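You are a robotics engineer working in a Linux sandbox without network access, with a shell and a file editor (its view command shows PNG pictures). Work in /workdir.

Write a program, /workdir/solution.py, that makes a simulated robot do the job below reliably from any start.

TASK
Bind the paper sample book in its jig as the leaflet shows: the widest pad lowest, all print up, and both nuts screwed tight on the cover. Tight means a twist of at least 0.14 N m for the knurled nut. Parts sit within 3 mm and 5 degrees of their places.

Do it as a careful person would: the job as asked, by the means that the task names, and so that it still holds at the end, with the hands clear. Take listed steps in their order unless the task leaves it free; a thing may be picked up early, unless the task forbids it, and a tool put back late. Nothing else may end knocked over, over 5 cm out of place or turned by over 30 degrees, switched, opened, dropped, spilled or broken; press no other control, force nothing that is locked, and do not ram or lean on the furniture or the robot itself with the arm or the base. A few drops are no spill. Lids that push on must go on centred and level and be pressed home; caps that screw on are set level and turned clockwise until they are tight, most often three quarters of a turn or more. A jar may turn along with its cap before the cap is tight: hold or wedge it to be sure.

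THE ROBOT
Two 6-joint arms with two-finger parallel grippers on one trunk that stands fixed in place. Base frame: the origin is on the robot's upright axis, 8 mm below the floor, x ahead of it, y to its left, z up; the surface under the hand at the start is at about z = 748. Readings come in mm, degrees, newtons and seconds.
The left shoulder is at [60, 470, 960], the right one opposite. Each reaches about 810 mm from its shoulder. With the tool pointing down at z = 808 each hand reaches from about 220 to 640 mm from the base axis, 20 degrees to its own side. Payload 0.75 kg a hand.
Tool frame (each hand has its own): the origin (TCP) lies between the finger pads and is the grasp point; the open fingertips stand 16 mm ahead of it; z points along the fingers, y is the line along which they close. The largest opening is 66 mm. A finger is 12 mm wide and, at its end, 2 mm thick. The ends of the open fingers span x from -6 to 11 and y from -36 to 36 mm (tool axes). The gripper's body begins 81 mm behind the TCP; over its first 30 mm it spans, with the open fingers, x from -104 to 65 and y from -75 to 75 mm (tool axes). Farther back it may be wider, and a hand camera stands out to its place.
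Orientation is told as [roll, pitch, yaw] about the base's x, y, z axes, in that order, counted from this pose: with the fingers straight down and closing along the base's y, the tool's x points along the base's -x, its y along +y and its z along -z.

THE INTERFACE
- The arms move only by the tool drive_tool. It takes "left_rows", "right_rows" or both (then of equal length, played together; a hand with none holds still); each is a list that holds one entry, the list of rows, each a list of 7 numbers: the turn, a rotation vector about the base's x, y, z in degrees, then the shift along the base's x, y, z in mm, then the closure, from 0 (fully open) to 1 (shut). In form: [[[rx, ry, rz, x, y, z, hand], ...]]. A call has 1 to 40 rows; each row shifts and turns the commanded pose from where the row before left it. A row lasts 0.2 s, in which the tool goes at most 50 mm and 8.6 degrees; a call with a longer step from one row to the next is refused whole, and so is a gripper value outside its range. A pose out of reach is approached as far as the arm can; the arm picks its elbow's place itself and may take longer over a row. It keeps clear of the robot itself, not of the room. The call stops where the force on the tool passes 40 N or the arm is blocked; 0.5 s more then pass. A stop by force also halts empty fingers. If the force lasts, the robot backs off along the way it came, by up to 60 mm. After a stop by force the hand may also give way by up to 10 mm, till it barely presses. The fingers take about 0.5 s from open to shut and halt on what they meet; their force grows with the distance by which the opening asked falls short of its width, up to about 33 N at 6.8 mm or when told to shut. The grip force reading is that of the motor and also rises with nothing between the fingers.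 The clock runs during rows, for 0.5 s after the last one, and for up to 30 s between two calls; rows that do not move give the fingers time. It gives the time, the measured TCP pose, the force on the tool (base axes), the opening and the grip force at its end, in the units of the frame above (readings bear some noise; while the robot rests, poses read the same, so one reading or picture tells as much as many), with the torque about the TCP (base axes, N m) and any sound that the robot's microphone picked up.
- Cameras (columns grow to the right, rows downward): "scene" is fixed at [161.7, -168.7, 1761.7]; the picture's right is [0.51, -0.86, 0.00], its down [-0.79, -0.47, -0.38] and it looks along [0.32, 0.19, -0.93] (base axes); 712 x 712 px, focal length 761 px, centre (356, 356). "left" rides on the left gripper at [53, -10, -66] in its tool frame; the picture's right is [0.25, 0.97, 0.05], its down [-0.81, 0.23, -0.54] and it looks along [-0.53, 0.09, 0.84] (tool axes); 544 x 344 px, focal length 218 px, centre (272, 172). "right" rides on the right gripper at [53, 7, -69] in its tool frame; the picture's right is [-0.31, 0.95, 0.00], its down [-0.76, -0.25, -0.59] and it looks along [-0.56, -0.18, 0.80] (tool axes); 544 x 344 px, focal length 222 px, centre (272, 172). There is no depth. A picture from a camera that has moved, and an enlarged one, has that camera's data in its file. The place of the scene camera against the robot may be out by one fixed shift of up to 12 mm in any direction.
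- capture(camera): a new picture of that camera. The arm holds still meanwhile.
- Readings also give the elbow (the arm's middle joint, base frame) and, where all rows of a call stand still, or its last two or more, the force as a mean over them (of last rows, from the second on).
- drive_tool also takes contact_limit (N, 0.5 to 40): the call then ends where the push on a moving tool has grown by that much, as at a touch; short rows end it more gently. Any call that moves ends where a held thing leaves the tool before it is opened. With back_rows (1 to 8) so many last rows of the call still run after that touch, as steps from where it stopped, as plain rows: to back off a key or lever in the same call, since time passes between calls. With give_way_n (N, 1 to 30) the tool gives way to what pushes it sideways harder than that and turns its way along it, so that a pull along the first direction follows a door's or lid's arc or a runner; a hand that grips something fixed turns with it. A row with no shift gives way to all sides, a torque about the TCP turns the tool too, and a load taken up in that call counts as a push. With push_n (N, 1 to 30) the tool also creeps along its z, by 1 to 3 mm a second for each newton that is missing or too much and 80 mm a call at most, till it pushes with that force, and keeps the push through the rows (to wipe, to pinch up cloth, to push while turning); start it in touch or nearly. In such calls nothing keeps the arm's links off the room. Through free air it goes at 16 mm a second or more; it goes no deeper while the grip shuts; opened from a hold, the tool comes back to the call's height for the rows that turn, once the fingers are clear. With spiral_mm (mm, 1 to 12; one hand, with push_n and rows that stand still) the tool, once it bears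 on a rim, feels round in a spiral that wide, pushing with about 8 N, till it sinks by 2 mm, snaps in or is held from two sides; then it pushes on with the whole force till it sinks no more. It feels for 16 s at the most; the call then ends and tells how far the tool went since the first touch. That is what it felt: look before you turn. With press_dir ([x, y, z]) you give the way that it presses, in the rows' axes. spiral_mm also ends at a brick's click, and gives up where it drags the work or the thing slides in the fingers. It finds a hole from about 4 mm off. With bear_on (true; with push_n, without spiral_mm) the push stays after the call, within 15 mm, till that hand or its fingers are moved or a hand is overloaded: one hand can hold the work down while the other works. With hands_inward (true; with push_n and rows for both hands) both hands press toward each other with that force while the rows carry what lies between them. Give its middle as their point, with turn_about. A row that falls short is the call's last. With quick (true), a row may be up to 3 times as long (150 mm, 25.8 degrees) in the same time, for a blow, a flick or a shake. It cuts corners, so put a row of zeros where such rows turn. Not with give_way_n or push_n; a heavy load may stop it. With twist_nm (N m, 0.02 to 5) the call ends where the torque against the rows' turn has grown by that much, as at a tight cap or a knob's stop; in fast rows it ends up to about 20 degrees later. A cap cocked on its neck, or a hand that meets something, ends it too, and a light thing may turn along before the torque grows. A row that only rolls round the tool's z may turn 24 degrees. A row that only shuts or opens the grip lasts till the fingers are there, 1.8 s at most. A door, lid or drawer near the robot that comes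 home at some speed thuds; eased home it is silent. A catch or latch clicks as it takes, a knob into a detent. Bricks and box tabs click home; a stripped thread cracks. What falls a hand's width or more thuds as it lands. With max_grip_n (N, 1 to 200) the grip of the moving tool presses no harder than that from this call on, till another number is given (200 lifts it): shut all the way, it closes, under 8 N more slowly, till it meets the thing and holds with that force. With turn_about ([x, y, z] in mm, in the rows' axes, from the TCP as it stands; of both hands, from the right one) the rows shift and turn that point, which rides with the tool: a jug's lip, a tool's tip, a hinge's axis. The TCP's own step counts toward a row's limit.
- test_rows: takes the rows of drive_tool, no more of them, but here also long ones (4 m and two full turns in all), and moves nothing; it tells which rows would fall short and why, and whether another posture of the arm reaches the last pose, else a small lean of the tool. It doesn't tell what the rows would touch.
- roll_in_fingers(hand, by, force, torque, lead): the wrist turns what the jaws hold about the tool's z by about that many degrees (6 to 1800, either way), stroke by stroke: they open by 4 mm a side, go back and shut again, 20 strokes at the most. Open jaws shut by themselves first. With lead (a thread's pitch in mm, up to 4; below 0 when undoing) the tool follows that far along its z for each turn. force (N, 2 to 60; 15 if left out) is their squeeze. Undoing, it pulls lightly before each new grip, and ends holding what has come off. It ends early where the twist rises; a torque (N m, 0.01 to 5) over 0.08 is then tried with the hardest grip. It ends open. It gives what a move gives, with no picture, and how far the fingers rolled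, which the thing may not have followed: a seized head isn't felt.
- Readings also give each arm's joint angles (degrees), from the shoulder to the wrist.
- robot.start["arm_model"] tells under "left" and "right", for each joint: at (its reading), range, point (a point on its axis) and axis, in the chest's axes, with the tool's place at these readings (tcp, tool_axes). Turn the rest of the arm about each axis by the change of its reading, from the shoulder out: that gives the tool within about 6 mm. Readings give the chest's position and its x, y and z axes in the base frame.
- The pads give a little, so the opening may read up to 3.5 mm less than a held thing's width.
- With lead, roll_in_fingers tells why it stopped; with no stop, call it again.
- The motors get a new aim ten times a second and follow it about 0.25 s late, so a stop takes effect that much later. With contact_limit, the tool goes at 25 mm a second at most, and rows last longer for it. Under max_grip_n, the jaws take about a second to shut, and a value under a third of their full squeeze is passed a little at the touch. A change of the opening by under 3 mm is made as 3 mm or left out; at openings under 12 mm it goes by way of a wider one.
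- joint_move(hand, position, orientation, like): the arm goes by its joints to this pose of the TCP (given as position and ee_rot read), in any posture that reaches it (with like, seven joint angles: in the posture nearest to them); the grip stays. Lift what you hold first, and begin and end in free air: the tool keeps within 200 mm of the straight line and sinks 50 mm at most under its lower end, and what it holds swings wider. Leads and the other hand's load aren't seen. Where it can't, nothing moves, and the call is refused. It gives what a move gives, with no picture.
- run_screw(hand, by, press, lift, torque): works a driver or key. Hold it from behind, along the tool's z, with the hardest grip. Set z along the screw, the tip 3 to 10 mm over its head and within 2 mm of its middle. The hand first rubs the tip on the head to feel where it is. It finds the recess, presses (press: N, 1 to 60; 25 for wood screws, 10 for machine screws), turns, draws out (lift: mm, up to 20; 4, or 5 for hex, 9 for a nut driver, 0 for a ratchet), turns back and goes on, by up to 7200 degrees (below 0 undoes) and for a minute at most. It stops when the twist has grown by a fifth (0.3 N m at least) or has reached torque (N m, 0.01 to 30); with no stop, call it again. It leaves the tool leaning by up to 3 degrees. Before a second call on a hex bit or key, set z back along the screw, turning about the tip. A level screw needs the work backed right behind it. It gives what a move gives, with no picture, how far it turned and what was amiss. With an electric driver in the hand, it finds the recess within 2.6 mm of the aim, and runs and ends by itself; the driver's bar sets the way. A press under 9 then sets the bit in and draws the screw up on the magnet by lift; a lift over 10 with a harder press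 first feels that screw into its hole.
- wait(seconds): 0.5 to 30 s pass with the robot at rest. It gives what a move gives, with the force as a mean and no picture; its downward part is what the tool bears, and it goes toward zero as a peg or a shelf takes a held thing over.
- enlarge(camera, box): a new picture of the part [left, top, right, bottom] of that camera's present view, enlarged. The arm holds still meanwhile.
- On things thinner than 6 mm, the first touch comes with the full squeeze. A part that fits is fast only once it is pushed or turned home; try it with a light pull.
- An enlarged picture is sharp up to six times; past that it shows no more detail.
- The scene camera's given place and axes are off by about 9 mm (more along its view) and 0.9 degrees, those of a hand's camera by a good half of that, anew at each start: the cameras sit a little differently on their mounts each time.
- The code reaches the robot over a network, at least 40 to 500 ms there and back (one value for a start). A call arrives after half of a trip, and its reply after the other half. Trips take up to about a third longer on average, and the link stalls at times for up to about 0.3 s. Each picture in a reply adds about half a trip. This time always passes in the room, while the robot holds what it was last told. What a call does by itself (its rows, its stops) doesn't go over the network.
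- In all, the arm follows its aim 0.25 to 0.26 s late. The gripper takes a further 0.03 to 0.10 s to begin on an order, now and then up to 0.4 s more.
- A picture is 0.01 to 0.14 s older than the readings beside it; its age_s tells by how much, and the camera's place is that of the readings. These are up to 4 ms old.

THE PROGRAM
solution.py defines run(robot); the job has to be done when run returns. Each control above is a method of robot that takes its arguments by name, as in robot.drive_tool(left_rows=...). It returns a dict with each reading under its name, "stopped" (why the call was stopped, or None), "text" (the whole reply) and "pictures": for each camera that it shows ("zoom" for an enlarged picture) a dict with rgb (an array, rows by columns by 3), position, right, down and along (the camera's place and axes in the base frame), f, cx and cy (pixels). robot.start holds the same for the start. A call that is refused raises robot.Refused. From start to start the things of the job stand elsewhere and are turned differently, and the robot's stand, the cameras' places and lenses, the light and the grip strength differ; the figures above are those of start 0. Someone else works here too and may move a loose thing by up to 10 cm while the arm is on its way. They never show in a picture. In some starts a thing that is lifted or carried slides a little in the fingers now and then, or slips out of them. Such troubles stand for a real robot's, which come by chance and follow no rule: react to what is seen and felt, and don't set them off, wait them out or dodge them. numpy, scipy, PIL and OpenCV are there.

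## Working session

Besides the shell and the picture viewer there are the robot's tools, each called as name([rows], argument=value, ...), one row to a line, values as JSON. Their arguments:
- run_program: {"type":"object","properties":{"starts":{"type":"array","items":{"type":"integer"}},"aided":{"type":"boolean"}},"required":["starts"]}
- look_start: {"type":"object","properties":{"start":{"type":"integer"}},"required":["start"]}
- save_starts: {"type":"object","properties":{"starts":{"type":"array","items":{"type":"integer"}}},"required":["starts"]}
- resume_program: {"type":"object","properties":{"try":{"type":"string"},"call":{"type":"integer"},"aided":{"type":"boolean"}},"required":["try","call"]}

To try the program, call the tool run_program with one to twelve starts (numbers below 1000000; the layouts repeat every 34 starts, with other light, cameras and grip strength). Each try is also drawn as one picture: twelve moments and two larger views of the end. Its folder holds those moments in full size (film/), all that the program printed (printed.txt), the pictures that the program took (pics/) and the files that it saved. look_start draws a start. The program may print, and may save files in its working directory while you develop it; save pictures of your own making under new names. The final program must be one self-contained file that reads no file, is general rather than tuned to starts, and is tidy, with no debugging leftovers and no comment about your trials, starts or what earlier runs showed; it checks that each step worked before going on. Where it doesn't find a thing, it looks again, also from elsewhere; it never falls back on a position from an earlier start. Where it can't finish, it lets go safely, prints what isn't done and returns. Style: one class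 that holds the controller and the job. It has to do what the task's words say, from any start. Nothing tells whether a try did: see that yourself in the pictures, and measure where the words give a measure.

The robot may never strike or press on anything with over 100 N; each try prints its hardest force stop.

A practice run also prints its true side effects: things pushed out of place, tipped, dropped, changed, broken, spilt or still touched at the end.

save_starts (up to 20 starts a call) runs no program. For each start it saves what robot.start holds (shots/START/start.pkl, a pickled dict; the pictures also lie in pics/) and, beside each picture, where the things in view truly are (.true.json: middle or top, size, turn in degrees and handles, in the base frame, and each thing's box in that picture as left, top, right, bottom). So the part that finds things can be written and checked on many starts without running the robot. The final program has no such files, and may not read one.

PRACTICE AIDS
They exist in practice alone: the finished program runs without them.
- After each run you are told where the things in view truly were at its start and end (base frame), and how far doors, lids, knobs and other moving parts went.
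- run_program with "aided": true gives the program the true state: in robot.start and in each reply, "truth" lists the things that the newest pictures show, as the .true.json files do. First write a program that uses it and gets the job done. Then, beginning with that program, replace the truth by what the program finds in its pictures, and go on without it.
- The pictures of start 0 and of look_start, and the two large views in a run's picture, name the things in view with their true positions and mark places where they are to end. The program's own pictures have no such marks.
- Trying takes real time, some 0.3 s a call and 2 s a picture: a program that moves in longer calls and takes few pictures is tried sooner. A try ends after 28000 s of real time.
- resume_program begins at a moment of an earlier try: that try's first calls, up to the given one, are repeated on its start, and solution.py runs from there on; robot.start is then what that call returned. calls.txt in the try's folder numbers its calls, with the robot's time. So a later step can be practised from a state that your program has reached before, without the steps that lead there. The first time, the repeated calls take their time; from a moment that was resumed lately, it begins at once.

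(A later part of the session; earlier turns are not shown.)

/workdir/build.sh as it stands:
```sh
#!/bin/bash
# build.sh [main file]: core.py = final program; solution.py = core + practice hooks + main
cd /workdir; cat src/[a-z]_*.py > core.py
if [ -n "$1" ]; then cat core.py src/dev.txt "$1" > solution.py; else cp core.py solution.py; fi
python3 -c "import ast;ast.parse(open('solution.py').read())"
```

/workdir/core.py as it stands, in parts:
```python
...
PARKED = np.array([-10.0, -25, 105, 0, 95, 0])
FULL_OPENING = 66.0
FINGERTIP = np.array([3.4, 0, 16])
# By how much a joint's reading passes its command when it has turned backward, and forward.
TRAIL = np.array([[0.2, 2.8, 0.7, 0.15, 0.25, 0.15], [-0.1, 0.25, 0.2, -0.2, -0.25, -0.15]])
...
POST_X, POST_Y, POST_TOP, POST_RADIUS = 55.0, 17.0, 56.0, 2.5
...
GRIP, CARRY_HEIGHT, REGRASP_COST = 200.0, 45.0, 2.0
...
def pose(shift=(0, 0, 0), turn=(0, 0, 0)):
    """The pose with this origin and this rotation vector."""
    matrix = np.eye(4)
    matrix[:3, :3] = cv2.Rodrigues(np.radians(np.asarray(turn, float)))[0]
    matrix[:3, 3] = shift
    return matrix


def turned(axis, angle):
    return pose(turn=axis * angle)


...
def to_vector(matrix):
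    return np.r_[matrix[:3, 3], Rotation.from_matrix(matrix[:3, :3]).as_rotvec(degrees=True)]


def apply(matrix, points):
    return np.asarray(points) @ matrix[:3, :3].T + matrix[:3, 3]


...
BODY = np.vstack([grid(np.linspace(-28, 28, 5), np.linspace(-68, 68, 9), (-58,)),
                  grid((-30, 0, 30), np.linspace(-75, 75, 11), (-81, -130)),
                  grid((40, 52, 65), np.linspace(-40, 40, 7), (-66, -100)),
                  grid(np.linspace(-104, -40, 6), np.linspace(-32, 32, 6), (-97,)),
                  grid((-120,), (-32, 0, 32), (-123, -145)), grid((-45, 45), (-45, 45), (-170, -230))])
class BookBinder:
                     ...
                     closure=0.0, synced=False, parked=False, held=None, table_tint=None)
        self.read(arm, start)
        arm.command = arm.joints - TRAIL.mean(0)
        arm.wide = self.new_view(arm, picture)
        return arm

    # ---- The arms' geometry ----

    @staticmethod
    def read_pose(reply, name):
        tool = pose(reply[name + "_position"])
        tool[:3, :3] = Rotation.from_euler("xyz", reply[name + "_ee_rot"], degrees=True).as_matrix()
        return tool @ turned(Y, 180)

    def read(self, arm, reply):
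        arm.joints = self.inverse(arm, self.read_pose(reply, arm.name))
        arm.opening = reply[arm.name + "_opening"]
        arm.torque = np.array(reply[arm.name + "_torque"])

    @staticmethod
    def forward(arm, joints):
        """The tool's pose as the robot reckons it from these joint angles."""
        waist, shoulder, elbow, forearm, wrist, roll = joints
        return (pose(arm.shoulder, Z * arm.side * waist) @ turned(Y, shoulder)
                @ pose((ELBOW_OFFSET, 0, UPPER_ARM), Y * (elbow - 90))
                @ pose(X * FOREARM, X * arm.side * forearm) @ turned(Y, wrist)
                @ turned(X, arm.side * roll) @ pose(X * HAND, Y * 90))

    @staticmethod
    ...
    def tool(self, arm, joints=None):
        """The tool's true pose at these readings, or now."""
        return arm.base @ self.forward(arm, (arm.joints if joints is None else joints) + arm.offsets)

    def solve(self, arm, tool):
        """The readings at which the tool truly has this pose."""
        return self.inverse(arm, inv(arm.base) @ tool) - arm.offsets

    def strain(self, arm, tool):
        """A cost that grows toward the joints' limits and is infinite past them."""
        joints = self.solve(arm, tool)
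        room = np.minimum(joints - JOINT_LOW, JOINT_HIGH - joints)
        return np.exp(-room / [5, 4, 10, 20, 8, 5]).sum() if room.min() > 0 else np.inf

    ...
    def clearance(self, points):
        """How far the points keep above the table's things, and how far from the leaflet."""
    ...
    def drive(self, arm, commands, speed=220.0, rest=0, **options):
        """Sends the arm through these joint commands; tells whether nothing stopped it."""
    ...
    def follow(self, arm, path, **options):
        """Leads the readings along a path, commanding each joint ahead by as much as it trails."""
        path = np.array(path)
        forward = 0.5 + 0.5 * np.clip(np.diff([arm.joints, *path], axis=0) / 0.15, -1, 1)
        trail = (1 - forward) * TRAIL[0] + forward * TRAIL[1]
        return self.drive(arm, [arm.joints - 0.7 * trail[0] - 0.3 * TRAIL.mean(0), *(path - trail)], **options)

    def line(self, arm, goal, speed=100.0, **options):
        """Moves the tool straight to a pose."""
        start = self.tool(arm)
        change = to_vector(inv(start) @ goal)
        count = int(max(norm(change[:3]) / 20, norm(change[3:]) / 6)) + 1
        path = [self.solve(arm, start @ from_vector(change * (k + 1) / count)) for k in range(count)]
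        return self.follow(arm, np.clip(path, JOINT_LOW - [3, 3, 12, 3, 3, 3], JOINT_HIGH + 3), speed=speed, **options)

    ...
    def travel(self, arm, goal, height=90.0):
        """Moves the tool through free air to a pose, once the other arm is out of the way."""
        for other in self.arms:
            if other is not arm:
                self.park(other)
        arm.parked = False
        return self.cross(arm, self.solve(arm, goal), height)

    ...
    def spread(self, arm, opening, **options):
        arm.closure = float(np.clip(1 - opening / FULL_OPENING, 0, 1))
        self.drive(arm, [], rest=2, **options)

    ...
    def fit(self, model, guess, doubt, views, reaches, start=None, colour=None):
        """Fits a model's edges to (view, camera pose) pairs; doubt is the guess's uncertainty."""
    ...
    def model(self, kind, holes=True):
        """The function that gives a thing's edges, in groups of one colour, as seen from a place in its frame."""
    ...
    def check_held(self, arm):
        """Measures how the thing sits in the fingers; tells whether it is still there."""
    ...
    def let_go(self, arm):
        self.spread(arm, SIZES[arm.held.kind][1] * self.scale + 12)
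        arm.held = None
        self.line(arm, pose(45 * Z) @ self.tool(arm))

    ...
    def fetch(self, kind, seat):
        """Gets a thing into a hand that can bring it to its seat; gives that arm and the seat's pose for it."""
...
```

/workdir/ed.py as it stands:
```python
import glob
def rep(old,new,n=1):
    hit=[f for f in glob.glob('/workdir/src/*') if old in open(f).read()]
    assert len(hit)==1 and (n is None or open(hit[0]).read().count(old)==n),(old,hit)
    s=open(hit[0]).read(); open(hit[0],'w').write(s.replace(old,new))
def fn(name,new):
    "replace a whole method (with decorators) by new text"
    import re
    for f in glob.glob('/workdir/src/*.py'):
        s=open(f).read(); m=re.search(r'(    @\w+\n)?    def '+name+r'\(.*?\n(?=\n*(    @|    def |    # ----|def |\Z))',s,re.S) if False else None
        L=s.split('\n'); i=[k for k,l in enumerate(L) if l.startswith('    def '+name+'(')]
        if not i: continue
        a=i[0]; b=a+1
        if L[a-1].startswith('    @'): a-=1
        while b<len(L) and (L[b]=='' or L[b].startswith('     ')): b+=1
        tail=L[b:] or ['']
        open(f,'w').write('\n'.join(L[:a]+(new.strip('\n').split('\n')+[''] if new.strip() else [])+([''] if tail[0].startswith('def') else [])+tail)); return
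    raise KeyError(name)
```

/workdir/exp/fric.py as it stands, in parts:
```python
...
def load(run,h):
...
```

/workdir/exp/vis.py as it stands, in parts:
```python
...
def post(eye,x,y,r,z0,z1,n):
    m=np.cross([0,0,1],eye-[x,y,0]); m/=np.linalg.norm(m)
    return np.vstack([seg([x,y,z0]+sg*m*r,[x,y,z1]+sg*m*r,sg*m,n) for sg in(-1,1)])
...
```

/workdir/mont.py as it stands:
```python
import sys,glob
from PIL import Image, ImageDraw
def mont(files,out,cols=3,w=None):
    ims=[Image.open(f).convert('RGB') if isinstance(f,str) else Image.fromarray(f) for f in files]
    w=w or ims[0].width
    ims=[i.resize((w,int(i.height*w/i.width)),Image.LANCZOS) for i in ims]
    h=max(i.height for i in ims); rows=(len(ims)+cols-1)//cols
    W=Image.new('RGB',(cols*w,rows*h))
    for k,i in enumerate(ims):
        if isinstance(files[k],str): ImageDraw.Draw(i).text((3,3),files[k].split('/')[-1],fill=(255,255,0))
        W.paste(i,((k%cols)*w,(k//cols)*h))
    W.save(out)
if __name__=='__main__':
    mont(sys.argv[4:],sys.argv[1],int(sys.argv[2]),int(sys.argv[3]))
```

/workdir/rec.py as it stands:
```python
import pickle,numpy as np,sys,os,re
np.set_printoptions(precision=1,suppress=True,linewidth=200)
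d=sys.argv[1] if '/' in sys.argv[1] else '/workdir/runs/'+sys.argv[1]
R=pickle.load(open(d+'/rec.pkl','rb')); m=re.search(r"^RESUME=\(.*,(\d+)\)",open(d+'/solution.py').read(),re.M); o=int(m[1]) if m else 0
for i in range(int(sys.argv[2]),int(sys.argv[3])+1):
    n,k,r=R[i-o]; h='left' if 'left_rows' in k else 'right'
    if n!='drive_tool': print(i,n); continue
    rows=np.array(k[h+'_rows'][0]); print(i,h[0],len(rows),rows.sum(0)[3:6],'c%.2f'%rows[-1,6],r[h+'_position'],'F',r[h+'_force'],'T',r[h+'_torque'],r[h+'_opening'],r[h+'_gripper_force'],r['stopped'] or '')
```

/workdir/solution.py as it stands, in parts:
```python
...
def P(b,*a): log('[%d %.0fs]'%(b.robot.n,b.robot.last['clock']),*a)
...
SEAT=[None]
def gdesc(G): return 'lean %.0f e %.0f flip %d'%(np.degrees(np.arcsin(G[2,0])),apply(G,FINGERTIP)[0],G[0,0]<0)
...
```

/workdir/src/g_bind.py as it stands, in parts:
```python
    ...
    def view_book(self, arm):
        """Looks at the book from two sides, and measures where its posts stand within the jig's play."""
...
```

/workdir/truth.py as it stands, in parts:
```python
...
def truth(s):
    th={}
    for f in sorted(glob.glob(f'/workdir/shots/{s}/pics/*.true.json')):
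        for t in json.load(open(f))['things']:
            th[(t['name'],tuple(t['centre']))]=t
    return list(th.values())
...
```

```bash
cd /workdir; head -90 $(./L)/log.txt | tail -n +6| cut -c1-150 | tr -s ' '; rm pics/a.png; python3 mont.py pics/a.png 4 400 $(./L)/f0*{pick,held}.jpg
```

```text
 brass [(0.83, [344.0, -422.0]), (0.46, [468.0, -94.0]), (0.36, [392.0, -130.0]), (0.36, [404.0, 42.0])]
[443 582s] fit 1 measure share 0.98 hits 137 moved [-1.74 0.71 -0.14 0.98 -0.05 0. ]
[443 582s] PLAN brass [ 344.26 -421.29 742.55 0.98 -0.05 0. ] right lean 15 e 0 flip 0 cost 0.07 direct
[446 587s] fit 2 pick share 0.96 hits 72 moved [-0.3 0.31 -1.2 0.71 0.29 -0. ]
[448 588s] fit 3 pick share 0.97 hits 73 moved [ 0.18 0.02 0.41 0.22 -0.02 0. ]
[456 595s] fit 4 check_held share 0.95 hits 52 moved [-0.07 0.75 0.05 0.22 -0.23 0. ]
[456 595s] PICK brass True 20.2 [-0.67 0.75 1.1 0.18 -0.2 -0.29]
[458 606s] holes [-1.61 -3.35 26.79] lag2 0.74 Fz 0.0 cross
[459 606s] fit 5 check_held share 0.84 hits 46 moved [-0.03 0. -0.13 -0.37 0.23 -0. ]
[460 607s] holes [ 1.04 0.08 12.71] lag2 0.21 Fz 2.0 line
[461 607s] holes [ 0.77 0.26 11.08] lag2 0.08 Fz 2.6 main
[462 608s] holes [0.06 0.38 9.59] lag2 -0.08 Fz 2.0 main
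[463 609s] holes [-0.86 -0.86 4.74] lag2 0.09 Fz 1.1 main
[464 610s] holes [-0.92 -1.22 1.28] lag2 0.19 Fz 1.8 main
[465 610s] holes [-0.98 -0.73 -0.81] lag2 0.25 Fz 1.5 main
[466 611s] holes [-0.35 1.27 -1.22] lag2 0.13 Fz 2.6 main
[467 612s] holes [-0.11 1.19 -3.08] lag2 0.15 Fz 4.7 main
[468 613s] holes [ 1.2 1.59 -3.17] lag2 0.05 Fz 11.0 main
[469 613s] holes [ 1.9 1.8 -3.85] lag2 -0.24 Fz 14.7 main
[470 613s] fit 6 check_held share 0.64 hits 35 moved [ 0.21 -0.58 1.68 -1.76 -0.04 -0. ]
[470 613s] fit 7 check_held share 0.62 hits 34 moved [ 0.2 -0.58 1.67 -1.76 -0.04 -0. ]
[470 613s] [ 47.94 39.55 77.55 -11.3 53.62 -119.08] [ 1.54 -0.18 21.04 176.5 0.05 23.23]
[471 615s] holes [ 0.64 1.17 -2.61] lag2 -0.24 Fz 7.4 line
[471 615s] [-0.21 -0.13 0.09]
[472 616s] holes [ 0.68 0.74 -2.34] lag2 -0.58 Fz 5.2 line
[472 616s] [-0.08 0.08 0.09]
[473 617s] holes [ 0.44 0.68 -2.5 ] lag2 -0.51 Fz 5.4 line
[473 617s] [-0.22 -0.04 0.11]
[474 618s] holes [ 0.42 0.61 -2.65] lag2 -0.32 Fz 5.2 line
[474 618s] [-0.02 -0.03 0.12]
[475 618s] fit 8 check_held share 0.74 hits 37 moved [-0.04 0.2 -0.1 -0.41 -1.63 0. ]
[479 624s] fit 9 sight_jig share 0.62 hits 86 moved [ 0.1 0.23 0.16 -0.05 0.16 -0.02]
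[483 628s] fit 11 view_book share 0.64 hits 72 moved [-0.43 1.18 0. -0. -0. -0.11]
[483 628s] BOARD [-0.43 1.18 0. -0. -0. -0.11]
[483 628s] fit 12 main share 0.94 hits 136 moved [-0.23 0.42 -0.62 0.4 1.41 -0. ]
[483 628s] end cpu 4
```

View /workdir/pics/a.png

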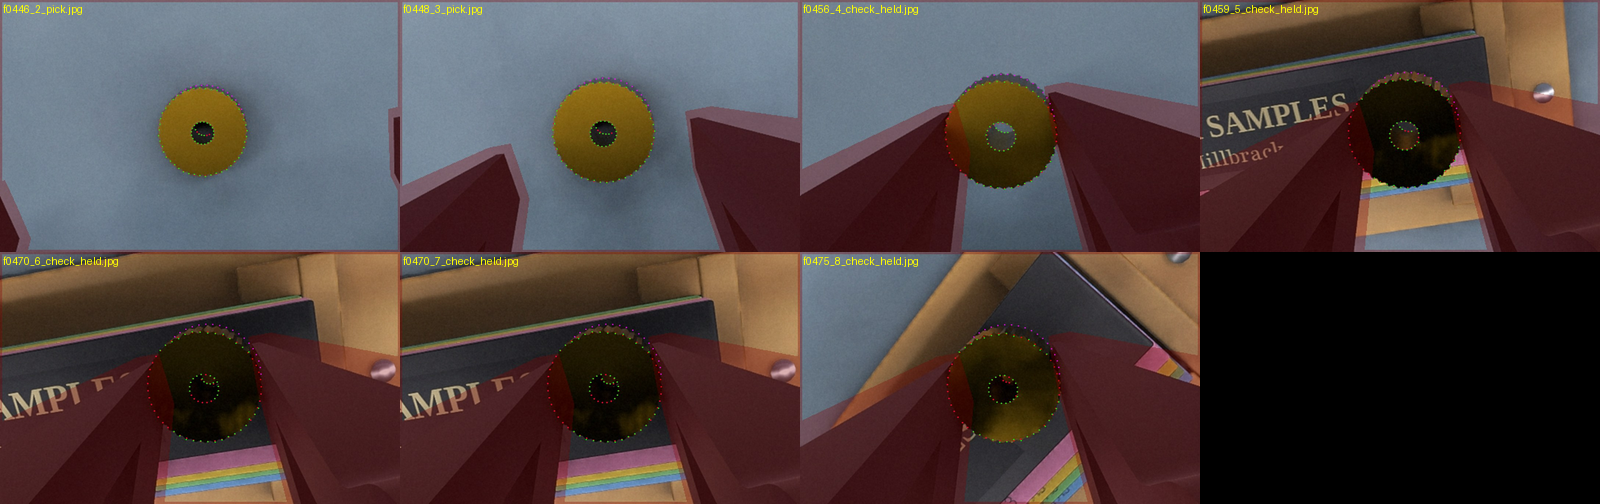

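```bash
cd /workdir; python3 - <<'E'
from ed import *
fn('grasps','''
    @staticmethod
    def grasp(kind, yaw, lean, along):
        """The tool's pose in a thing's frame; a lean sends the wrist toward the tool's -x."""
        height = {"brass": 7.0, "dark": 0.5}.get(kind, 2.0) + abs(lean) / 15
        return turned(Z, yaw) @ pose((along, 0, height), X * 180) @ turned(Y, lean) @ pose(-FINGERTIP)

    def grasps(self, kind):
        choices = product((0,), range(0, 36, 5), (0,)) if kind == "brass" else product(
            (0, 180), range(-5, 36, 5), range(-36, 37, 9))
        return [(((lean - 12) / 40) ** 2 + (along / 45) ** 2, self.grasp(kind, yaw, lean, along))
                for yaw, lean, along in choices]
''')
rep('''        arm.torque = np.array(reply[arm.name + "_torque"])''','''        arm.force, arm.torque = reply[arm.name + "_force"][2], reply[arm.name + "_torque"][2]''')
fn('lower','''
    def lower(self, arm, goal, step=3.0, press=5.0):
        """Goes on down to a pose in steps that undo the drift; gives the height that is left.

        It ends early where the tool presses with about that force, or falls far behind its command.
        """
        height, behind = (self.tool(arm) - goal)[2, 3], 0.0
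        while height > 0.5 and arm.synced and behind < 2 * press and (behind < 2 or arm.force < FRICTION + press):
            down = min(step, height + 1)
            here, ahead = (self.solve(arm, pose(Z * level) @ goal) for level in (height, height - down))
            self.drive(arm, [arm.command + ahead - here + 0.5 * (here - arm.joints)])
            height, before = (self.tool(arm) - goal)[2, 3], height
            behind = max(0.0, behind + down + height - before)
        return height
''')
rep("FULL_OPENING = 66.0\n","FULL_OPENING = 66.0\nFRICTION = 2.5  # The upward force that a freely sinking hand reads.\n")
open('src/g_bind.py','a').write('''
    # ---- Screwing ----

    def strokes(self, seat):
        """The arm, the grasp and the nut's poses, clockwise, that make the longest stroke at a post."""
        choices = []
        for arm, lean in product(self.arms, range(0, 46, 5)):
            grasp = self.grasp("brass", 0, lean, 0)
            tools = [seat @ pose(8 * Z, -Z * yaw) @ grasp for yaw in range(0, 360, 5)]
            easy = [self.strain(arm, tool) < 1 and min(self.clearance(apply(tool, BODY))) > 15 for tool in tools]
            for run, in ndimage.find_objects(ndimage.label(easy * 2)[0]):
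                yaws = 5 * np.arange(run.start, run.stop)
                choices.append((np.ptp(yaws) - lean, Record(arm=arm, grasp=grasp, yaws=yaws)))
        if not choices:
            raise RuntimeError("a post cannot be reached")
        return max(choices, key=lambda choice: choice[0])[1]
''')
E
cat > exp/m3.py <<'E'
RESUME=('021_start2',437)
def main(b):
    seat0=b.board@pose(np.array([POST_X,POST_Y,b.stack])*b.scale)
    arm,seat=b.fetch('brass',seat0); SEAT[0]=seat
    tips=8*b.scale
    b.travel(arm, seat @ pose(Z * (tips + 26)) @ inv(arm.held.pose), CARRY_HEIGHT)
    for k in range(4):
        b.check_held(arm)
        b.line(arm, seat @ pose(Z * (tips + 14)) @ inv(arm.held.pose))
        h=b.lower(arm, seat @ inv(arm.held.pose),2.5)
        if h<tips-1.5: break
        b.line(arm, seat @ pose(Z * (tips + 24)) @ inv(arm.held.pose))
    b.line(arm,seat@pose(Z*(h-2),-Z*40)@inv(arm.held.pose)); P(b,arm.torque)
    b.let_go(arm)
    def meas():
        f=b.fit(b.model('brass'),seat0@pose(Z*3),(2,2,4,5,5,.01),b.view_book(arm),(6,4,2,1)); v=to_vector(inv(seat0)@f.pose); P(b,'NUT',v,[ (t['centre'],t['yaw']) for k,t in b.robot.truth.items() if k[0]=='knurled nut' and t['centre'][2]>780]); return seat0@pose(v[:3])
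    seat=meas()
    s=b.strokes(seat); arm=s.arm; P(b,arm.name,gdesc(s.grasp),s.yaws[[0,-1]])
    at=lambda yaw,h:seat@pose(Z*h,-Z*yaw)@s.grasp
    n=0
    for k in range(12):
        arm.closure=.45
        b.travel(arm,at(s.yaws[0],35)); b.line(arm,at(s.yaws[0],16)); b.lower(arm,at(s.yaws[0],0),4.)
        b.spread(arm,0,max_grip_n=10+8*n); h=(b.tool(arm)-at(s.yaws[0],0))[2,3]; T=[]
        for Y_ in np.array_split(s.yaws[1:],5):
            b.follow(arm,[b.solve(arm,at(y,h-3)) for y in Y_])
            P(b,'   ',Y_[-1],(b.tool(arm)-at(Y_[-1],0))[:3,3],arm.force,arm.torque,arm.opening,b.robot.last[arm.name+'_gripper_force'],'lag6 %.2f'%(arm.joints-arm.command)[5]); T.append(arm.torque)
            if arm.torque>.22: break
        b.spread(arm,36); b.line(arm,pose(40*Z)@b.tool(arm))
        seat=meas()
        n+=max(T)>.22
        if n>3: break
E
./build.sh exp/m3.py
```

```text
(no output)
```

resume_program(try="021_start2", call=437, aided=true)

```text
start 2: the program ran to its end; ended at 1168 s after 301 calls; force stops 0; side effects: none; picture: runs/024_start2/film.png
truly, at the start (base frame, mm): sample pad middle [537.0, -62.0, 748.0], turned 91.0 degrees; sample pad middle [348.0, 102.0, 752.0], turned -2.0 degrees; sample pad middle [521.0, 130.0, 760.0], turned 136.0 degrees; sample pad middle [537.0, -332.0, 748.0], turned 10.0 degrees; front cover middle [400.0, 305.0, 745.0], turned 143.0 degrees; knurled nut middle [286.0, -11.0, 750.0], turned 45.0 degrees; knurled nut middle [346.0, -421.0, 750.0], turned -142.0 degrees; back board middle [438.0, -33.0, 778.0], turned -95.0 degrees; paper rest middle [351.0, -271.0, 749.0], turned -95.0 degrees; paper rest middle [468.0, 249.0, 749.0], turned 57.0 degrees
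truly, at the end (base frame, mm): sample pad middle [438.0, -33.0, 760.0], turned -96.0 degrees; sample pad middle [441.0, -34.0, 769.0], turned -96.0 degrees; sample pad middle [444.0, -34.0, 779.0], turned -96.0 degrees; sample pad middle [447.0, -34.0, 789.0], turned -96.0 degrees; front cover middle [450.0, -35.0, 796.0], turned -96.0 degrees; knurled nut middle [286.0, -11.0, 750.0], turned 45.0 degrees; knurled nut middle [449.0, -88.0, 804.0], turned 45.0 degrees; back board middle [438.0, -33.0, 778.0], turned -96.0 degrees; leaflet middle [690.0, -57.0, 874.0], turned -95.0 degrees; paper rest middle [351.0, -271.0, 749.0], turned -95.0 degrees; paper rest middle [468.0, 249.0, 749.0], turned 57.0 degrees; rocket fin middle [303.0, 635.0, 772.0], turned -85.0 degrees; rocket fin middle [251.0, 630.0, 772.0], turned -85.0 degrees; rocket fin middle [355.0, 640.0, 772.0], turned -85.0 degrees; rocket fin middle [200.0, 626.0, 772.0], turned -85.0 degrees; fin holder middle [277.0, 633.0, 749.0], turned -85.0 degrees
```

```bash
cd /workdir; grep -v " fit " $(./L)/log.txt | head -120 | cut -c1-190 | tr -s ' '
```

```text
[443 581s] PLAN brass [ 343.98 -421.34 742.44 0.88 0.64 0. ] right lean 15 e 0 flip 0 cost 0.07 direct
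[456 593s] PICK brass True 20.4 [-1.24 0.74 2.09 0.11 -0.24 0.28]
[458 604s] holes [-1.54 -2.72 26.78] lag2 0.81 Fz -0.7 cross
[460 605s] holes [-0.74 0.19 12.3 ] lag2 0.21 Fz 2.3 line
[461 605s] holes [-0.64 0.93 9.68] lag2 0.24 Fz 2.7 main
[462 606s] holes [-0.64 -0.08 7.32] lag2 0.10 Fz 2.0 main
[463 607s] holes [-0.6 0.16 4.71] lag2 0.05 Fz 2.4 main
[464 608s] holes [-0.51 -0.56 1.55] lag2 0.18 Fz 0.8 main
[465 608s] holes [-0.85 -0.37 -0.35] lag2 0.11 Fz 1.8 main
[466 609s] holes [-1.02 -0.27 -2.79] lag2 0.12 Fz 2.4 main
[467 610s] holes [-0.84 -0.15 -2.89] lag2 -0.08 Fz 5.2 main
[468 611s] holes [ 1.69 1.28 -3.16] lag2 -0.25 Fz 11.1 main
[469 613s] holes [ 0.36 0.92 -3.24] lag2 -0.29 Fz 3.0 line
[469 613s] 0.07
[478 631s] BOARD [-0.49 0.61 0. -0. -0. 0.01]
[478 631s] NUT [-0.69 -0.42 5.43 -1.22 1.64 0. ] [([348.0, -423.0, 793.0], -143.0), ([457.0, -131.0, 832.0], 30.0), ([450.0, -88.0, 810.0], 5.0)]
[478 631s] right lean 0 e 0 flip 0 [235 570]
[487 651s] 305 [ 0.77 -0.72 -2.48] -0.8 0.03 20.4 9.1 lag6 -0.51
[488 655s] 375 [-0.97 -0.42 -1.84] -2.1 0.02 20.4 8.4 lag6 -0.44
[489 658s] 440 [ 0.08 -0.05 -2.05] -0.6 0.06 20.4 8.6 lag6 -0.20
[490 662s] 505 [ 0.67 0.16 -3.03] 3.0 0.06 20.4 8.1 lag6 -0.43
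[491 665s] 570 [ 0.66 0.1 -3.3 ] 0.0 0.01 20.4 8.6 lag6 -0.48
[499 674s] BOARD [-0.95 0.51 -0. -0. -0. -0.87]
[499 674s] NUT [-0.53 0.24 4.74 0.39 -0. -0. ] [([348.0, -423.0, 793.0], -143.0), ([457.0, -131.0, 832.0], 30.0), ([450.0, -88.0, 809.0], 40.0)]
[508 695s] 305 [-0.36 -0.73 -4.38] -1.0 0.06 20.4 8.3 lag6 -0.71
[509 698s] 375 [-0.03 0.58 -3.38] -1.1 0.0 20.4 8.2 lag6 -0.20
[510 702s] 440 [ 0.15 -0.15 -4.54] -1.0 0.02 20.4 7.9 lag6 -0.15
[511 705s] 505 [ 0.52 -0.23 -4.94] 3.9 0.05 20.4 8.2 lag6 -0.26
[512 709s] 570 [ 0.97 0.21 -5.35] 4.6 0.05 20.4 8.9 lag6 -0.57
[520 718s] BOARD [-0. 0. 0. 0. 0. -0.]
[520 718s] NUT [-0.28 0.14 3.88 -0.17 -0.56 -0. ] [([348.0, -423.0, 793.0], -143.0), ([457.0, -131.0, 832.0], 30.0), ([450.0, -88.0, 808.0], 71.0)]
[529 738s] 305 [ 0.11 -0.15 -4.69] 1.1 0.03 20.4 8.1 lag6 -0.67
[530 742s] 375 [-0.69 0.13 -3.55] -1.0 0.01 20.4 7.8 lag6 -0.21
[531 745s] 440 [ 0.38 1.22 -1.92] 0.1 0.09 20.6 7.8 lag6 -0.40
[532 749s] 505 [-0.09 0.43 -5.55] 2.8 0.0 20.4 8.7 lag6 -0.24
[533 752s] 570 [ 0.57 0.35 -5.68] 4.0 0.06 20.4 8.7 lag6 -0.55
[541 761s] BOARD [-1.32 0.3 0. -0. -0. -0.73]
[541 761s] NUT [-0.41 -0.28 3.02 -0.83 -0.31 0. ] [([348.0, -423.0, 793.0], -143.0), ([457.0, -131.0, 832.0], 30.0), ([450.0, -88.0, 808.0], 102.0)]
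[550 782s] 305 [-0.73 -0.51 -5.87] -0.6 0.04 20.4 9.0 lag6 -0.74
[551 786s] 375 [-0.89 0.1 -5.35] -1.9 -0.02 20.4 8.5 lag6 -0.32
[552 789s] 440 [ 0.42 -0.03 -4.39] -0.9 0.04 20.4 8.1 lag6 -0.22
[553 792s] 505 [ 0.98 -1.2 -6.08] 1.4 0.12 20.4 8.3 lag6 -0.32
[554 796s] 570 [ 0.71 -0.81 -6.37] 4.1 0.08 20.4 8.4 lag6 -0.33
[562 805s] BOARD [-0.31 0.56 0. -0. -0. -0.78]
[562 805s] NUT [-0.52 0.11 2.74 -0.35 0.06 -0. ] [([348.0, -423.0, 793.0], -143.0), ([457.0, -131.0, 832.0], 30.0), ([450.0, -88.0, 807.0], 131.0)]
[571 826s] 305 [-0.11 -0.79 -3.51] -1.5 0.03 20.4 8.6 lag6 -0.39
[572 829s] 375 [-0.69 0.61 -2.13] -1.3 0.01 20.4 8.1 lag6 -0.38
[573 832s] 440 [ 0.78 0.19 -4.08] 0.8 0.04 20.4 7.9 lag6 -0.26
[574 836s] 505 [ 0.64 -0.41 -4.61] 4.1 0.04 20.4 7.8 lag6 -0.19
[575 839s] 570 [ 0.5 -0.37 -4.63] 5.8 0.02 20.6 8.1 lag6 -0.29
[583 849s] BOARD [-0. 0. 0. 0. 0. 0.]
[583 849s] NUT [-0.39 -0.19 1.96 -1.35 0.05 -0. ] [([348.0, -423.0, 793.0], -143.0), ([457.0, -131.0, 832.0], 30.0), ([450.0, -88.0, 806.0], 161.0)]
[592 869s] 305 [ 0.71 -1.34 -5.26] 0.4 0.03 20.4 8.8 lag6 -0.42
[593 873s] 375 [-0.2 0.06 -2.92] -0.7 0.02 20.4 8.7 lag6 -0.38
[594 876s] 440 [ 0.06 -0.5 -5.23] -1.6 0.04 20.4 8.8 lag6 -0.37
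[595 880s] 505 [ 0.28 0.35 -5.65] 2.8 0.04 20.4 8.2 lag6 0.02
[596 883s] 570 [ 0.76 0.27 -5.85] 1.8 0.02 20.4 7.9 lag6 -0.08
[604 893s] BOARD [ 0. -0. 0. 0. 0. -0.]
[604 893s] NUT [ 0.48 -0.35 0.78 -1.85 -2.27 -0. ] [([348.0, -423.0, 793.0], -143.0), ([457.0, -131.0, 832.0], 30.0), ([450.0, -88.0, 805.0], -169.0)]
[613 914s] 305 [-0.16 -0.33 -3.87] -1.0 0.03 20.4 8.6 lag6 -0.07
[614 917s] 375 [-0.09 0.86 -2.84] -1.2 0.02 20.4 8.2 lag6 -0.05
[615 920s] 440 [ 0.85 -0.47 -4.44] 3.0 0.02 20.4 9.0 lag6 -0.05
[616 924s] 505 [ 1.02 -0.45 -4.94] 1.5 0.03 20.4 8.5 lag6 0.15
[617 927s] 570 [ 0.77 -0.01 -6.65] 2.0 0.01 20.4 8.7 lag6 -0.21
[625 937s] BOARD [0. 0. 0. 0. 0. 0.]
[625 937s] NUT [ 0.39 0.18 0.78 -0.74 -2.16 0. ] [([348.0, -423.0, 793.0], -143.0), ([457.0, -131.0, 832.0], 30.0), ([450.0, -88.0, 805.0], -140.0)]
[634 958s] 305 [-0.35 -0.41 -0.97] -0.3 0.07 20.4 7.9 lag6 -0.21
[635 962s] 375 [-0.88 1.09 1.35] -0.4 0.13 20.6 9.1 lag6 -0.24
[636 965s] 440 [ 1.64 0.29 -0.54] -0.6 0.11 20.8 9.0 lag6 -0.38
[637 969s] 505 [ 5.35 -8.81 -3.65] 2.2 0.13 17.8 7.8 lag6 0.09
 !! 638 drive_tool stopped in row 14 (right hand): the held thing left the tool; the commanded pose is now the measured one []
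[638 972s] 570 [ 10.7 -15.97 -1.64] 1.7 -0.03 0.0 9.8 lag6 0.00
[648 984s] BOARD [ 0.19 0.58 -0. -0. 0. -0.05]
[648 984s] NUT [-0.03 -0.32 0.6 -0.79 -1.22 -0. ] [([348.0, -423.0, 793.0], -143.0), ([457.0, -131.0, 832.0], 30.0), ([450.0, -88.0, 804.0], 85.0), ([467.0, -90.0, 805.0], 85.0)]
[658 1005s] 305 [ 1.87 -2.03 -3.64] 1.1 0.07 21.0 9.2 lag6 -0.58
[659 1009s] 375 [ 0.1 0.65 -3.47] -1.0 0.13 20.6 8.3 lag6 -0.49
[660 1012s] 440 [ 1.74 0.26 -4.23] -0.6 0.16 20.6 8.7 lag6 -0.64
[661 1016s] 505 [ 5.72 -8.44 -6.99] 3.4 0.18 18.4 8.2 lag6 -0.30
 !! 662 drive_tool stopped in row 14 (right hand): the held thing left the tool; the commanded pose is now the measured one []
[662 1020s] 570 [ 9.4 -15.43 -3.89] 5.2 -0.03 0.0 0.8 lag6 0.00
[672 1032s] BOARD [-0.44 0.34 0. -0. -0. 0.1 ]
[672 1032s] NUT [-0.2 -0.6 0.02 -2.34 -1.48 -0. ] [([348.0, -423.0, 793.0], -143.0), ([457.0, -131.0, 832.0], 30.0), ([450.0, -88.0, 804.0], 81.0), ([468.0, -90.0, 805.0], 80.0)]
[681 1052s] 305 [-0.58 0.27 -2.21] -0.3 0.04 21.2 9.7 lag6 -0.66
[682 1056s] 375 [-0.33 0.19 -0.56] -1.1 0.09 20.8 8.6 lag6 -0.53
[683 1060s] 440 [ 2.88 0.32 -0.05] 2.6 0.08 20.6 8.7 lag6 -0.24
[684 1063s] 505 [ 8.41 -11.79 -6.13] 2.2 0.14 13.6 7.9 lag6 -0.44
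 !! 685 drive_tool stopped in row 10 (right hand): the held thing left the tool; the commanded pose is now the measured one []
[685 1066s] 570 [ 11.17 -19.93 -5.28] 0.8 -0.01 0.0 22.2 lag6 0.00
[695 1077s] BOARD [-0.14 0.53 -0. -0. -0. -0.1 ]
[695 1077s] NUT [ 0.16 -0.7 -0.13 -1.76 -2.18 -0. ] [([348.0, -423.0, 793.0], -143.0), ([457.0, -131.0, 832.0], 30.0), ([450.0, -88.0, 804.0], 94.0), ([468.0, -90.0, 805.0], 80.0)]
[704 1098s] 305 [ 0.77 -0.46 -0.67] 1.5 0.09 20.8 9.1 lag6 -0.30
[705 1102s] 375 [-0.41 -0.07 -0.28] 0.3 0.13 20.6 8.8 lag6 -0.53
[706 1105s] 440 [ 1.02 0.28 -1.22] 2.4 0.13 20.6 8.4 lag6 -0.92
[707 1108s] 505 [-0.14 0.01 -6.11] 0.1 0.1 20.8 9.6 lag6 -0.57
[708 1112s] 570 [-0.13 -0.37 -6.1 ] -1.3 0.13 20.8 8.8 lag6 -0.67
[716 1122s] BOARD [-0.18 0.29 0. -0. -0. -0.68]
[716 1122s] NUT [ 0.03 -1.49 0.09 -1.7 -1.41 -0. ] [([348.0, -423.0, 793.0], -143.0), ([457.0, -131.0, 832.0], 30.0), ([449.0, -88.0, 804.0], 46.0), ([468.0, -90.0, 805.0], 80.0)]
[726 1144s] 305 [ 1.61 -1.05 -0.01] 0.6 0.1 21.0 9.6 lag6 -0.73
[727 1147s] 375 [ 0.52 -0.33 0.59] 1.4 0.1 21.0 9.5 lag6 -0.42
[728 1150s] 440 [ 0.71 -0.08 0.01] -0.9 0.04 20.6 8.7 lag6 -0.34
[729 1154s] 505 [ 0.92 -0.66 -5.11] -1.0 0.09 20.6 8.8 lag6 -0.51
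[730 1157s] 570 [ 0.49 -0.43 -6.12] -0.6 0.13 20.6 9.4 lag6 -0.73
[738 1167s] BOARD [-0. 0. 0. 0. 0. 0.]
[738 1167s] NUT [ 0.34 -1.1 0.46 -2.11 -1.89 -0. ] [([348.0, -423.0, 793.0], -143.0), ([457.0, -131.0, 832.0], 30.0), ([449.0, -88.0, 804.0], 45.0), ([468.0, -90.0, 805.0], 80.0)]
[738 1167s] end cpu 26
```

```bash
cd /workdir
awk -F'[][ ]' '($2>=170 && $2<=232)' runs/021_start1/log.txt | grep -E "holes|check" | sed 's/ engage//; s/holes//; s/check_held share//; s/ [0-9]*s\]/]/' | tr -s ' ' | cut -c1-90; echo; awk -F'[][ ]' '($2>=391 && $2<=407)' runs/021_start7/log.txt | grep -E "holes|check" | sed 's/ engage//; s/holes//; s/check_held share//; s/ [0-9]*s\]/]/' | tr -s ' ' | cut -c1-90
```

```text
[170] [ 0.91 0.29 14. 0.9 0.22 13.57] lag2 0.60 Fz 2.4 line
[171] [ 0.36 -0.7 10.83 0.36 -0.89 10.59] lag2 0.48 Fz 1.7
[172] [-0.38 -0.09 7.94 -0.38 -0.13 7.7 ] lag2 0.46 Fz 2.4
[173] [-0.18 -0.11 4.94 -0.18 -0.17 4.71] lag2 0.49 Fz 1.3
[174] [0. 0.27 2.04 0. 0.19 1.81] lag2 0.63 Fz 3.0
[175] [ 0.1 0.13 -0.99 0.1 -0.03 -1.22] lag2 0.79 Fz 2.2
[176] [-0.53 -0.06 -6.79 -0.54 0.32 -6.09] lag2 0.67 Fz 1.2
[177] fit 53 0.97 hits 67 moved [-0.04 -0.01 0.08 -0.15 -0.16 -0. ]
[178] [-0.12 0.52 -7.07 -0.13 0.65 -5.93] lag2 0.40 Fz 4.1
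[179] [-0.21 1.03 -7.33 -0.21 1.25 -6.73] lag2 0.06 Fz 8.3
[180] [-0.1 1.59 -7.07 -0.11 1.75 -6.48] lag2 -0.31 Fz 7.9
[181] fit 54 0.99 hits 68 moved [-0.08 -0. 0.05 0.07 0.02 0.02]
[182] [-2.86 -0.04 20.41 -2.86 0.26 19.51] lag2 2.83 Fz -4.3 line
[183] fit 55 0.96 hits 66 moved [ 0.05 0.02 -0.27 0.1 0.37 0.01]
[184] [-1.08 -0.3 11.68 -1.08 -0.38 10.84] lag2 0.59 Fz 0.9 line
[185] [-0.54 0.6 7.27 -0.54 0.42 6.78] lag2 0.84 Fz 2.1
[186] [-0.31 0.49 4.7 -0.31 0.39 4.39] lag2 0.72 Fz 1.5
[187] [ 1.22 -0.65 1.74 1.22 -1.07 2.51] lag2 0.51 Fz 0.8
[188] [ 0.75 -1.1 -0.4 0.75 -1.18 0.21] lag2 0.37 Fz 1.3
[189] [-0.71 -0.86 -5.34 -0.71 -1. -5.62] lag2 0.61 Fz -0.3
[190] [-0.25 -0.45 -7.44 -0.25 -0.64 -7.9 ] lag2 0.96 Fz 1.5
[191] fit 56 0.99 hits 68 moved [-0.09 0. 0.11 -0.15 -0.25 0.02]
[192] [-0.03 1.67 -9.58 -0.03 1.9 -9.05] lag2 0.80 Fz 2.1
[193] [ -0.25 0.37 -13.52 -0.25 0.9 -13.15] lag2 0.62 Fz 1.6
[194] fit 57 0.91 hits 63 moved [0.07 0.03 0.02 0.21 0.14 0.01]
[195] [ -0.26 0.31 -14. -0.27 0.74 -13.88] lag2 0.12 Fz 1.0
[196] [ -0.65 -0.93 -18.8 -0.65 -1.02 -19.57] lag2 0.50 Fz 0.7
[197] [ 0.64 0.35 -18.53 0.64 0.31 -18.6 ] lag2 0.31 Fz 1.7
[198] [ 1.22 -0.19 -20.37 1.22 -0.39 -20.07] lag2 0.31 Fz 1.2
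[199] fit 58 0.91 hits 63 moved [ 0.02 0.02 0.07 0.09 -0.06 0. ]
[200] [ 1.19 -0.38 -22.73 1.19 -0.73 -22.16] lag2 0.13 Fz 1.6
[201] [ 0.19 -1.67 -27.63 0.19 -1.75 -27.57] lag2 0.17 Fz 1.2
[202] fit 59 0.87 hits 60 moved [ 0.14 0.01 0.01 0.02 0.19 -0.07]
[203] [ -0.45 -1.83 -31.05 -0.45 -1.87 -31.68] lag2 0.36 Fz 1.6
[204] [ 0.42 -0.16 -34.45 0.42 -0.34 -34.55] lag2 0.51 Fz 1.6
[205] fit 60 0.81 hits 56 moved [-0.04 0.01 0.13 0.28 -0.14 0.04]
[206] [ 0.76 0.19 -35.35 0.76 0.37 -35.01] lag2 0.16 Fz 3.4
[207] [ 0.44 0.12 -36.81 0.44 0.35 -36.47] lag2 -0.08 Fz 4.0
[208] [ 0.56 0.2 -37.08 0.56 0.36 -36.56] lag2 -0.41 Fz 5.7
[209] [ 0.57 0.14 -37.24 0.57 0.41 -36.54] lag2 -0.79 Fz 7.0
[210] fit 61 0.86 hits 59 moved [-0.02 0.03 -0.02 0.3 -0.02 -0.04]
[211] [-0.81 -1.52 20.84 -0.81 -2.18 20.22] lag2 2.86 Fz -4.3 line
[212] fit 62 0.96 hits 66 moved [-0.12 -0.1 -0.35 -0.8 0.1 0.05]
[213] [-0.67 0.29 14.82 -0.68 -0.18 14.72] lag2 2.83 Fz -1.6 line
[214] [-0.89 0.83 12.25 -0.89 0.63 12.34] lag2 2.71 Fz -2.7
[215] [ 0.14 0.78 11.38 0.14 0.68 11.65] lag2 2.52 Fz -1.5
[216] [ 0.47 -0.73 9.63 0.47 -0.85 9.73] lag2 2.19 Fz -2.3
[217] [ 0.47 -0.73 9.63 0.47 -0.85 9.73] lag2 1.82 Fz -1.7
[218] [1.32 0.3 9.1 1.32 0.35 9.75] lag2 1.48 Fz -0.2
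[219] fit 63 0.99 hits 68 moved [ 0. -0.04 -0.06 -0.32 0.03 -0. ]
[220] [-2.09 -1.48 20.27 -2.09 -1.69 19.59] lag2 2.66 Fz -3.9 line
[221] fit 64 0.96 hits 66 moved [0.01 0.02 0.03 0.25 0.01 0. ]
[222] [ 0.01 -0.94 11.69 0.01 -1.25 11.19] lag2 0.33 Fz 0.0 line
[223] [-0.34 0.43 8.68 -0.34 0.1 8.18] lag2 0.51 Fz 0.5
[224] [0.05 1.48 6.64 0.05 1.38 6.5 ] lag2 0.60 Fz 0.8
[225] [0.42 1.76 4.27 0.42 1.88 4.14] lag2 0.71 Fz 0.3
[226] [1.15 2.76 3.86 1.15 3.22 4.27] lag2 0.58 Fz 2.3
[227] [ 0.35 2.14 -0.03 0.35 2.73 0.39] lag2 0.45 Fz 3.1
[228] [ 0.89 2.31 -0.06 0.89 2.34 0.89] lag2 0.16 Fz 6.0
[229] [ 1.54 2.53 -0.37 1.53 2.66 0.94] lag2 -0.20 Fz 11.2
[230] fit 65 0.99 hits 69 moved [-0.15 -0.02 -0.16 -0.1 0.51 -0.01]
[231] [-1.61 0.24 20.01 -1.62 0.24 19.12] lag2 2.96 Fz -4.1 line
[232] fit 66 0.99 hits 69 moved [-0.05 -0.01 -0.13 0.12 0.16 0.03]

[391] [-0.01 3.22 16.78 -0.02 3.26 17.63] lag2 1.18 Fz 1.4 line
[392] [ 0.99 2.73 16.11 0.99 2.68 16.95] lag2 1.09 Fz 0.4
[393] [ 0.35 1.5 14.63 0.35 1.4 15.11] lag2 0.94 Fz 1.1
[394] [-0.17 0.56 12.39 -0.17 0.41 12.69] lag2 0.78 Fz 1.5
[395] [ 0.12 0.88 10.51 0.11 0.76 10.8 ] lag2 0.69 Fz 2.3
[396] [0.32 0.57 9.21 0.32 0.46 9.5 ] lag2 0.50 Fz 0.4
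[397] fit 126 0.95 hits 70 moved [-0.01 0.01 0.14 0.03 -0.15 -0.03]
[398] [-0.65 -0.04 19.56 -0.66 -0.57 19.43] lag2 3.42 Fz -3.9 line
[399] fit 127 0.93 hits 69 moved [-0.06 -0.02 -0.18 -0.17 0.12 0.05]
[400] [ 2.1 3.51 19.87 2.1 3.31 21.13] lag2 1.55 Fz 1.2 line
[401] [-0.72 0.76 12.43 -0.72 0.81 12.98] lag2 1.60 Fz -0.1
[402] [-0.56 0.78 12.41 -0.56 0.88 12.76] lag2 1.33 Fz 0.9
[403] [ 1.11 1.49 12.33 1.1 1.41 13.02] lag2 1.09 Fz 0.3
[404] [ 0.84 0.99 11.96 0.84 0.91 12.28] lag2 0.83 Fz -0.8
[405] fit 128 0.95 hits 70 moved [ 0.07 0. 0.11 -0.02 -0.03 -0.01]
[406] [-1.96 0.31 19.41 -1.96 0.48 19.29] lag2 3.28 Fz -4.7 line
[407] fit 129 0.95 hits 70 moved [-0.11 -0.01 -0.09 -0.01 -0.05 0.01]
```

```bash
cd /workdir; python3 - <<'E'
import pickle,numpy as np,glob
D=[]
for d in glob.glob('runs/021*')+['runs/024_start2']:
    R=pickle.load(open(d+'/rec.pkl','rb')); z={}
    for n,k,r in R:
        if n!='drive_tool': continue
        h='left' if 'left_rows' in k else 'right'; rows=k[h+'_rows'][0]; p=np.array(r[h+'_position'])
        if len(rows)==1 and rows[0][5]<-2 and h in z and z[h]-p[2]>-.7*rows[0][5]:
            D.append((np.hypot(p[0]-60,abs(p[1]*(1 if h=='left' else -1)-470)),r[h+'_force'][2]))
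        z[h]=p[2]
D=np.array(D)
for a in range(250,700,50):
    f=D[(D[:,0]>=a)&(D[:,0]<a+50),1]
    if len(f): print(a,len(f),np.percentile(f,[5,50,95,100]).round(1))
E
python3 mont.py pics/a.png 1 1100 runs/023_start2/map.png
```

```text
250 5 [2.2 2.6 3.7 3.9]
300 1 [2.6 2.6 2.6 2.6]
350 18 [2.1 2.9 3.8 4. ]
400 11 [1.9 2.3 3.4 3.5]
450 23 [1.  1.9 3.2 3.9]
500 62 [0.6 2.1 3.  3.6]
550 124 [0.3 1.8 2.9 7.1]
600 84 [0.3 1.7 3.  4.2]
```

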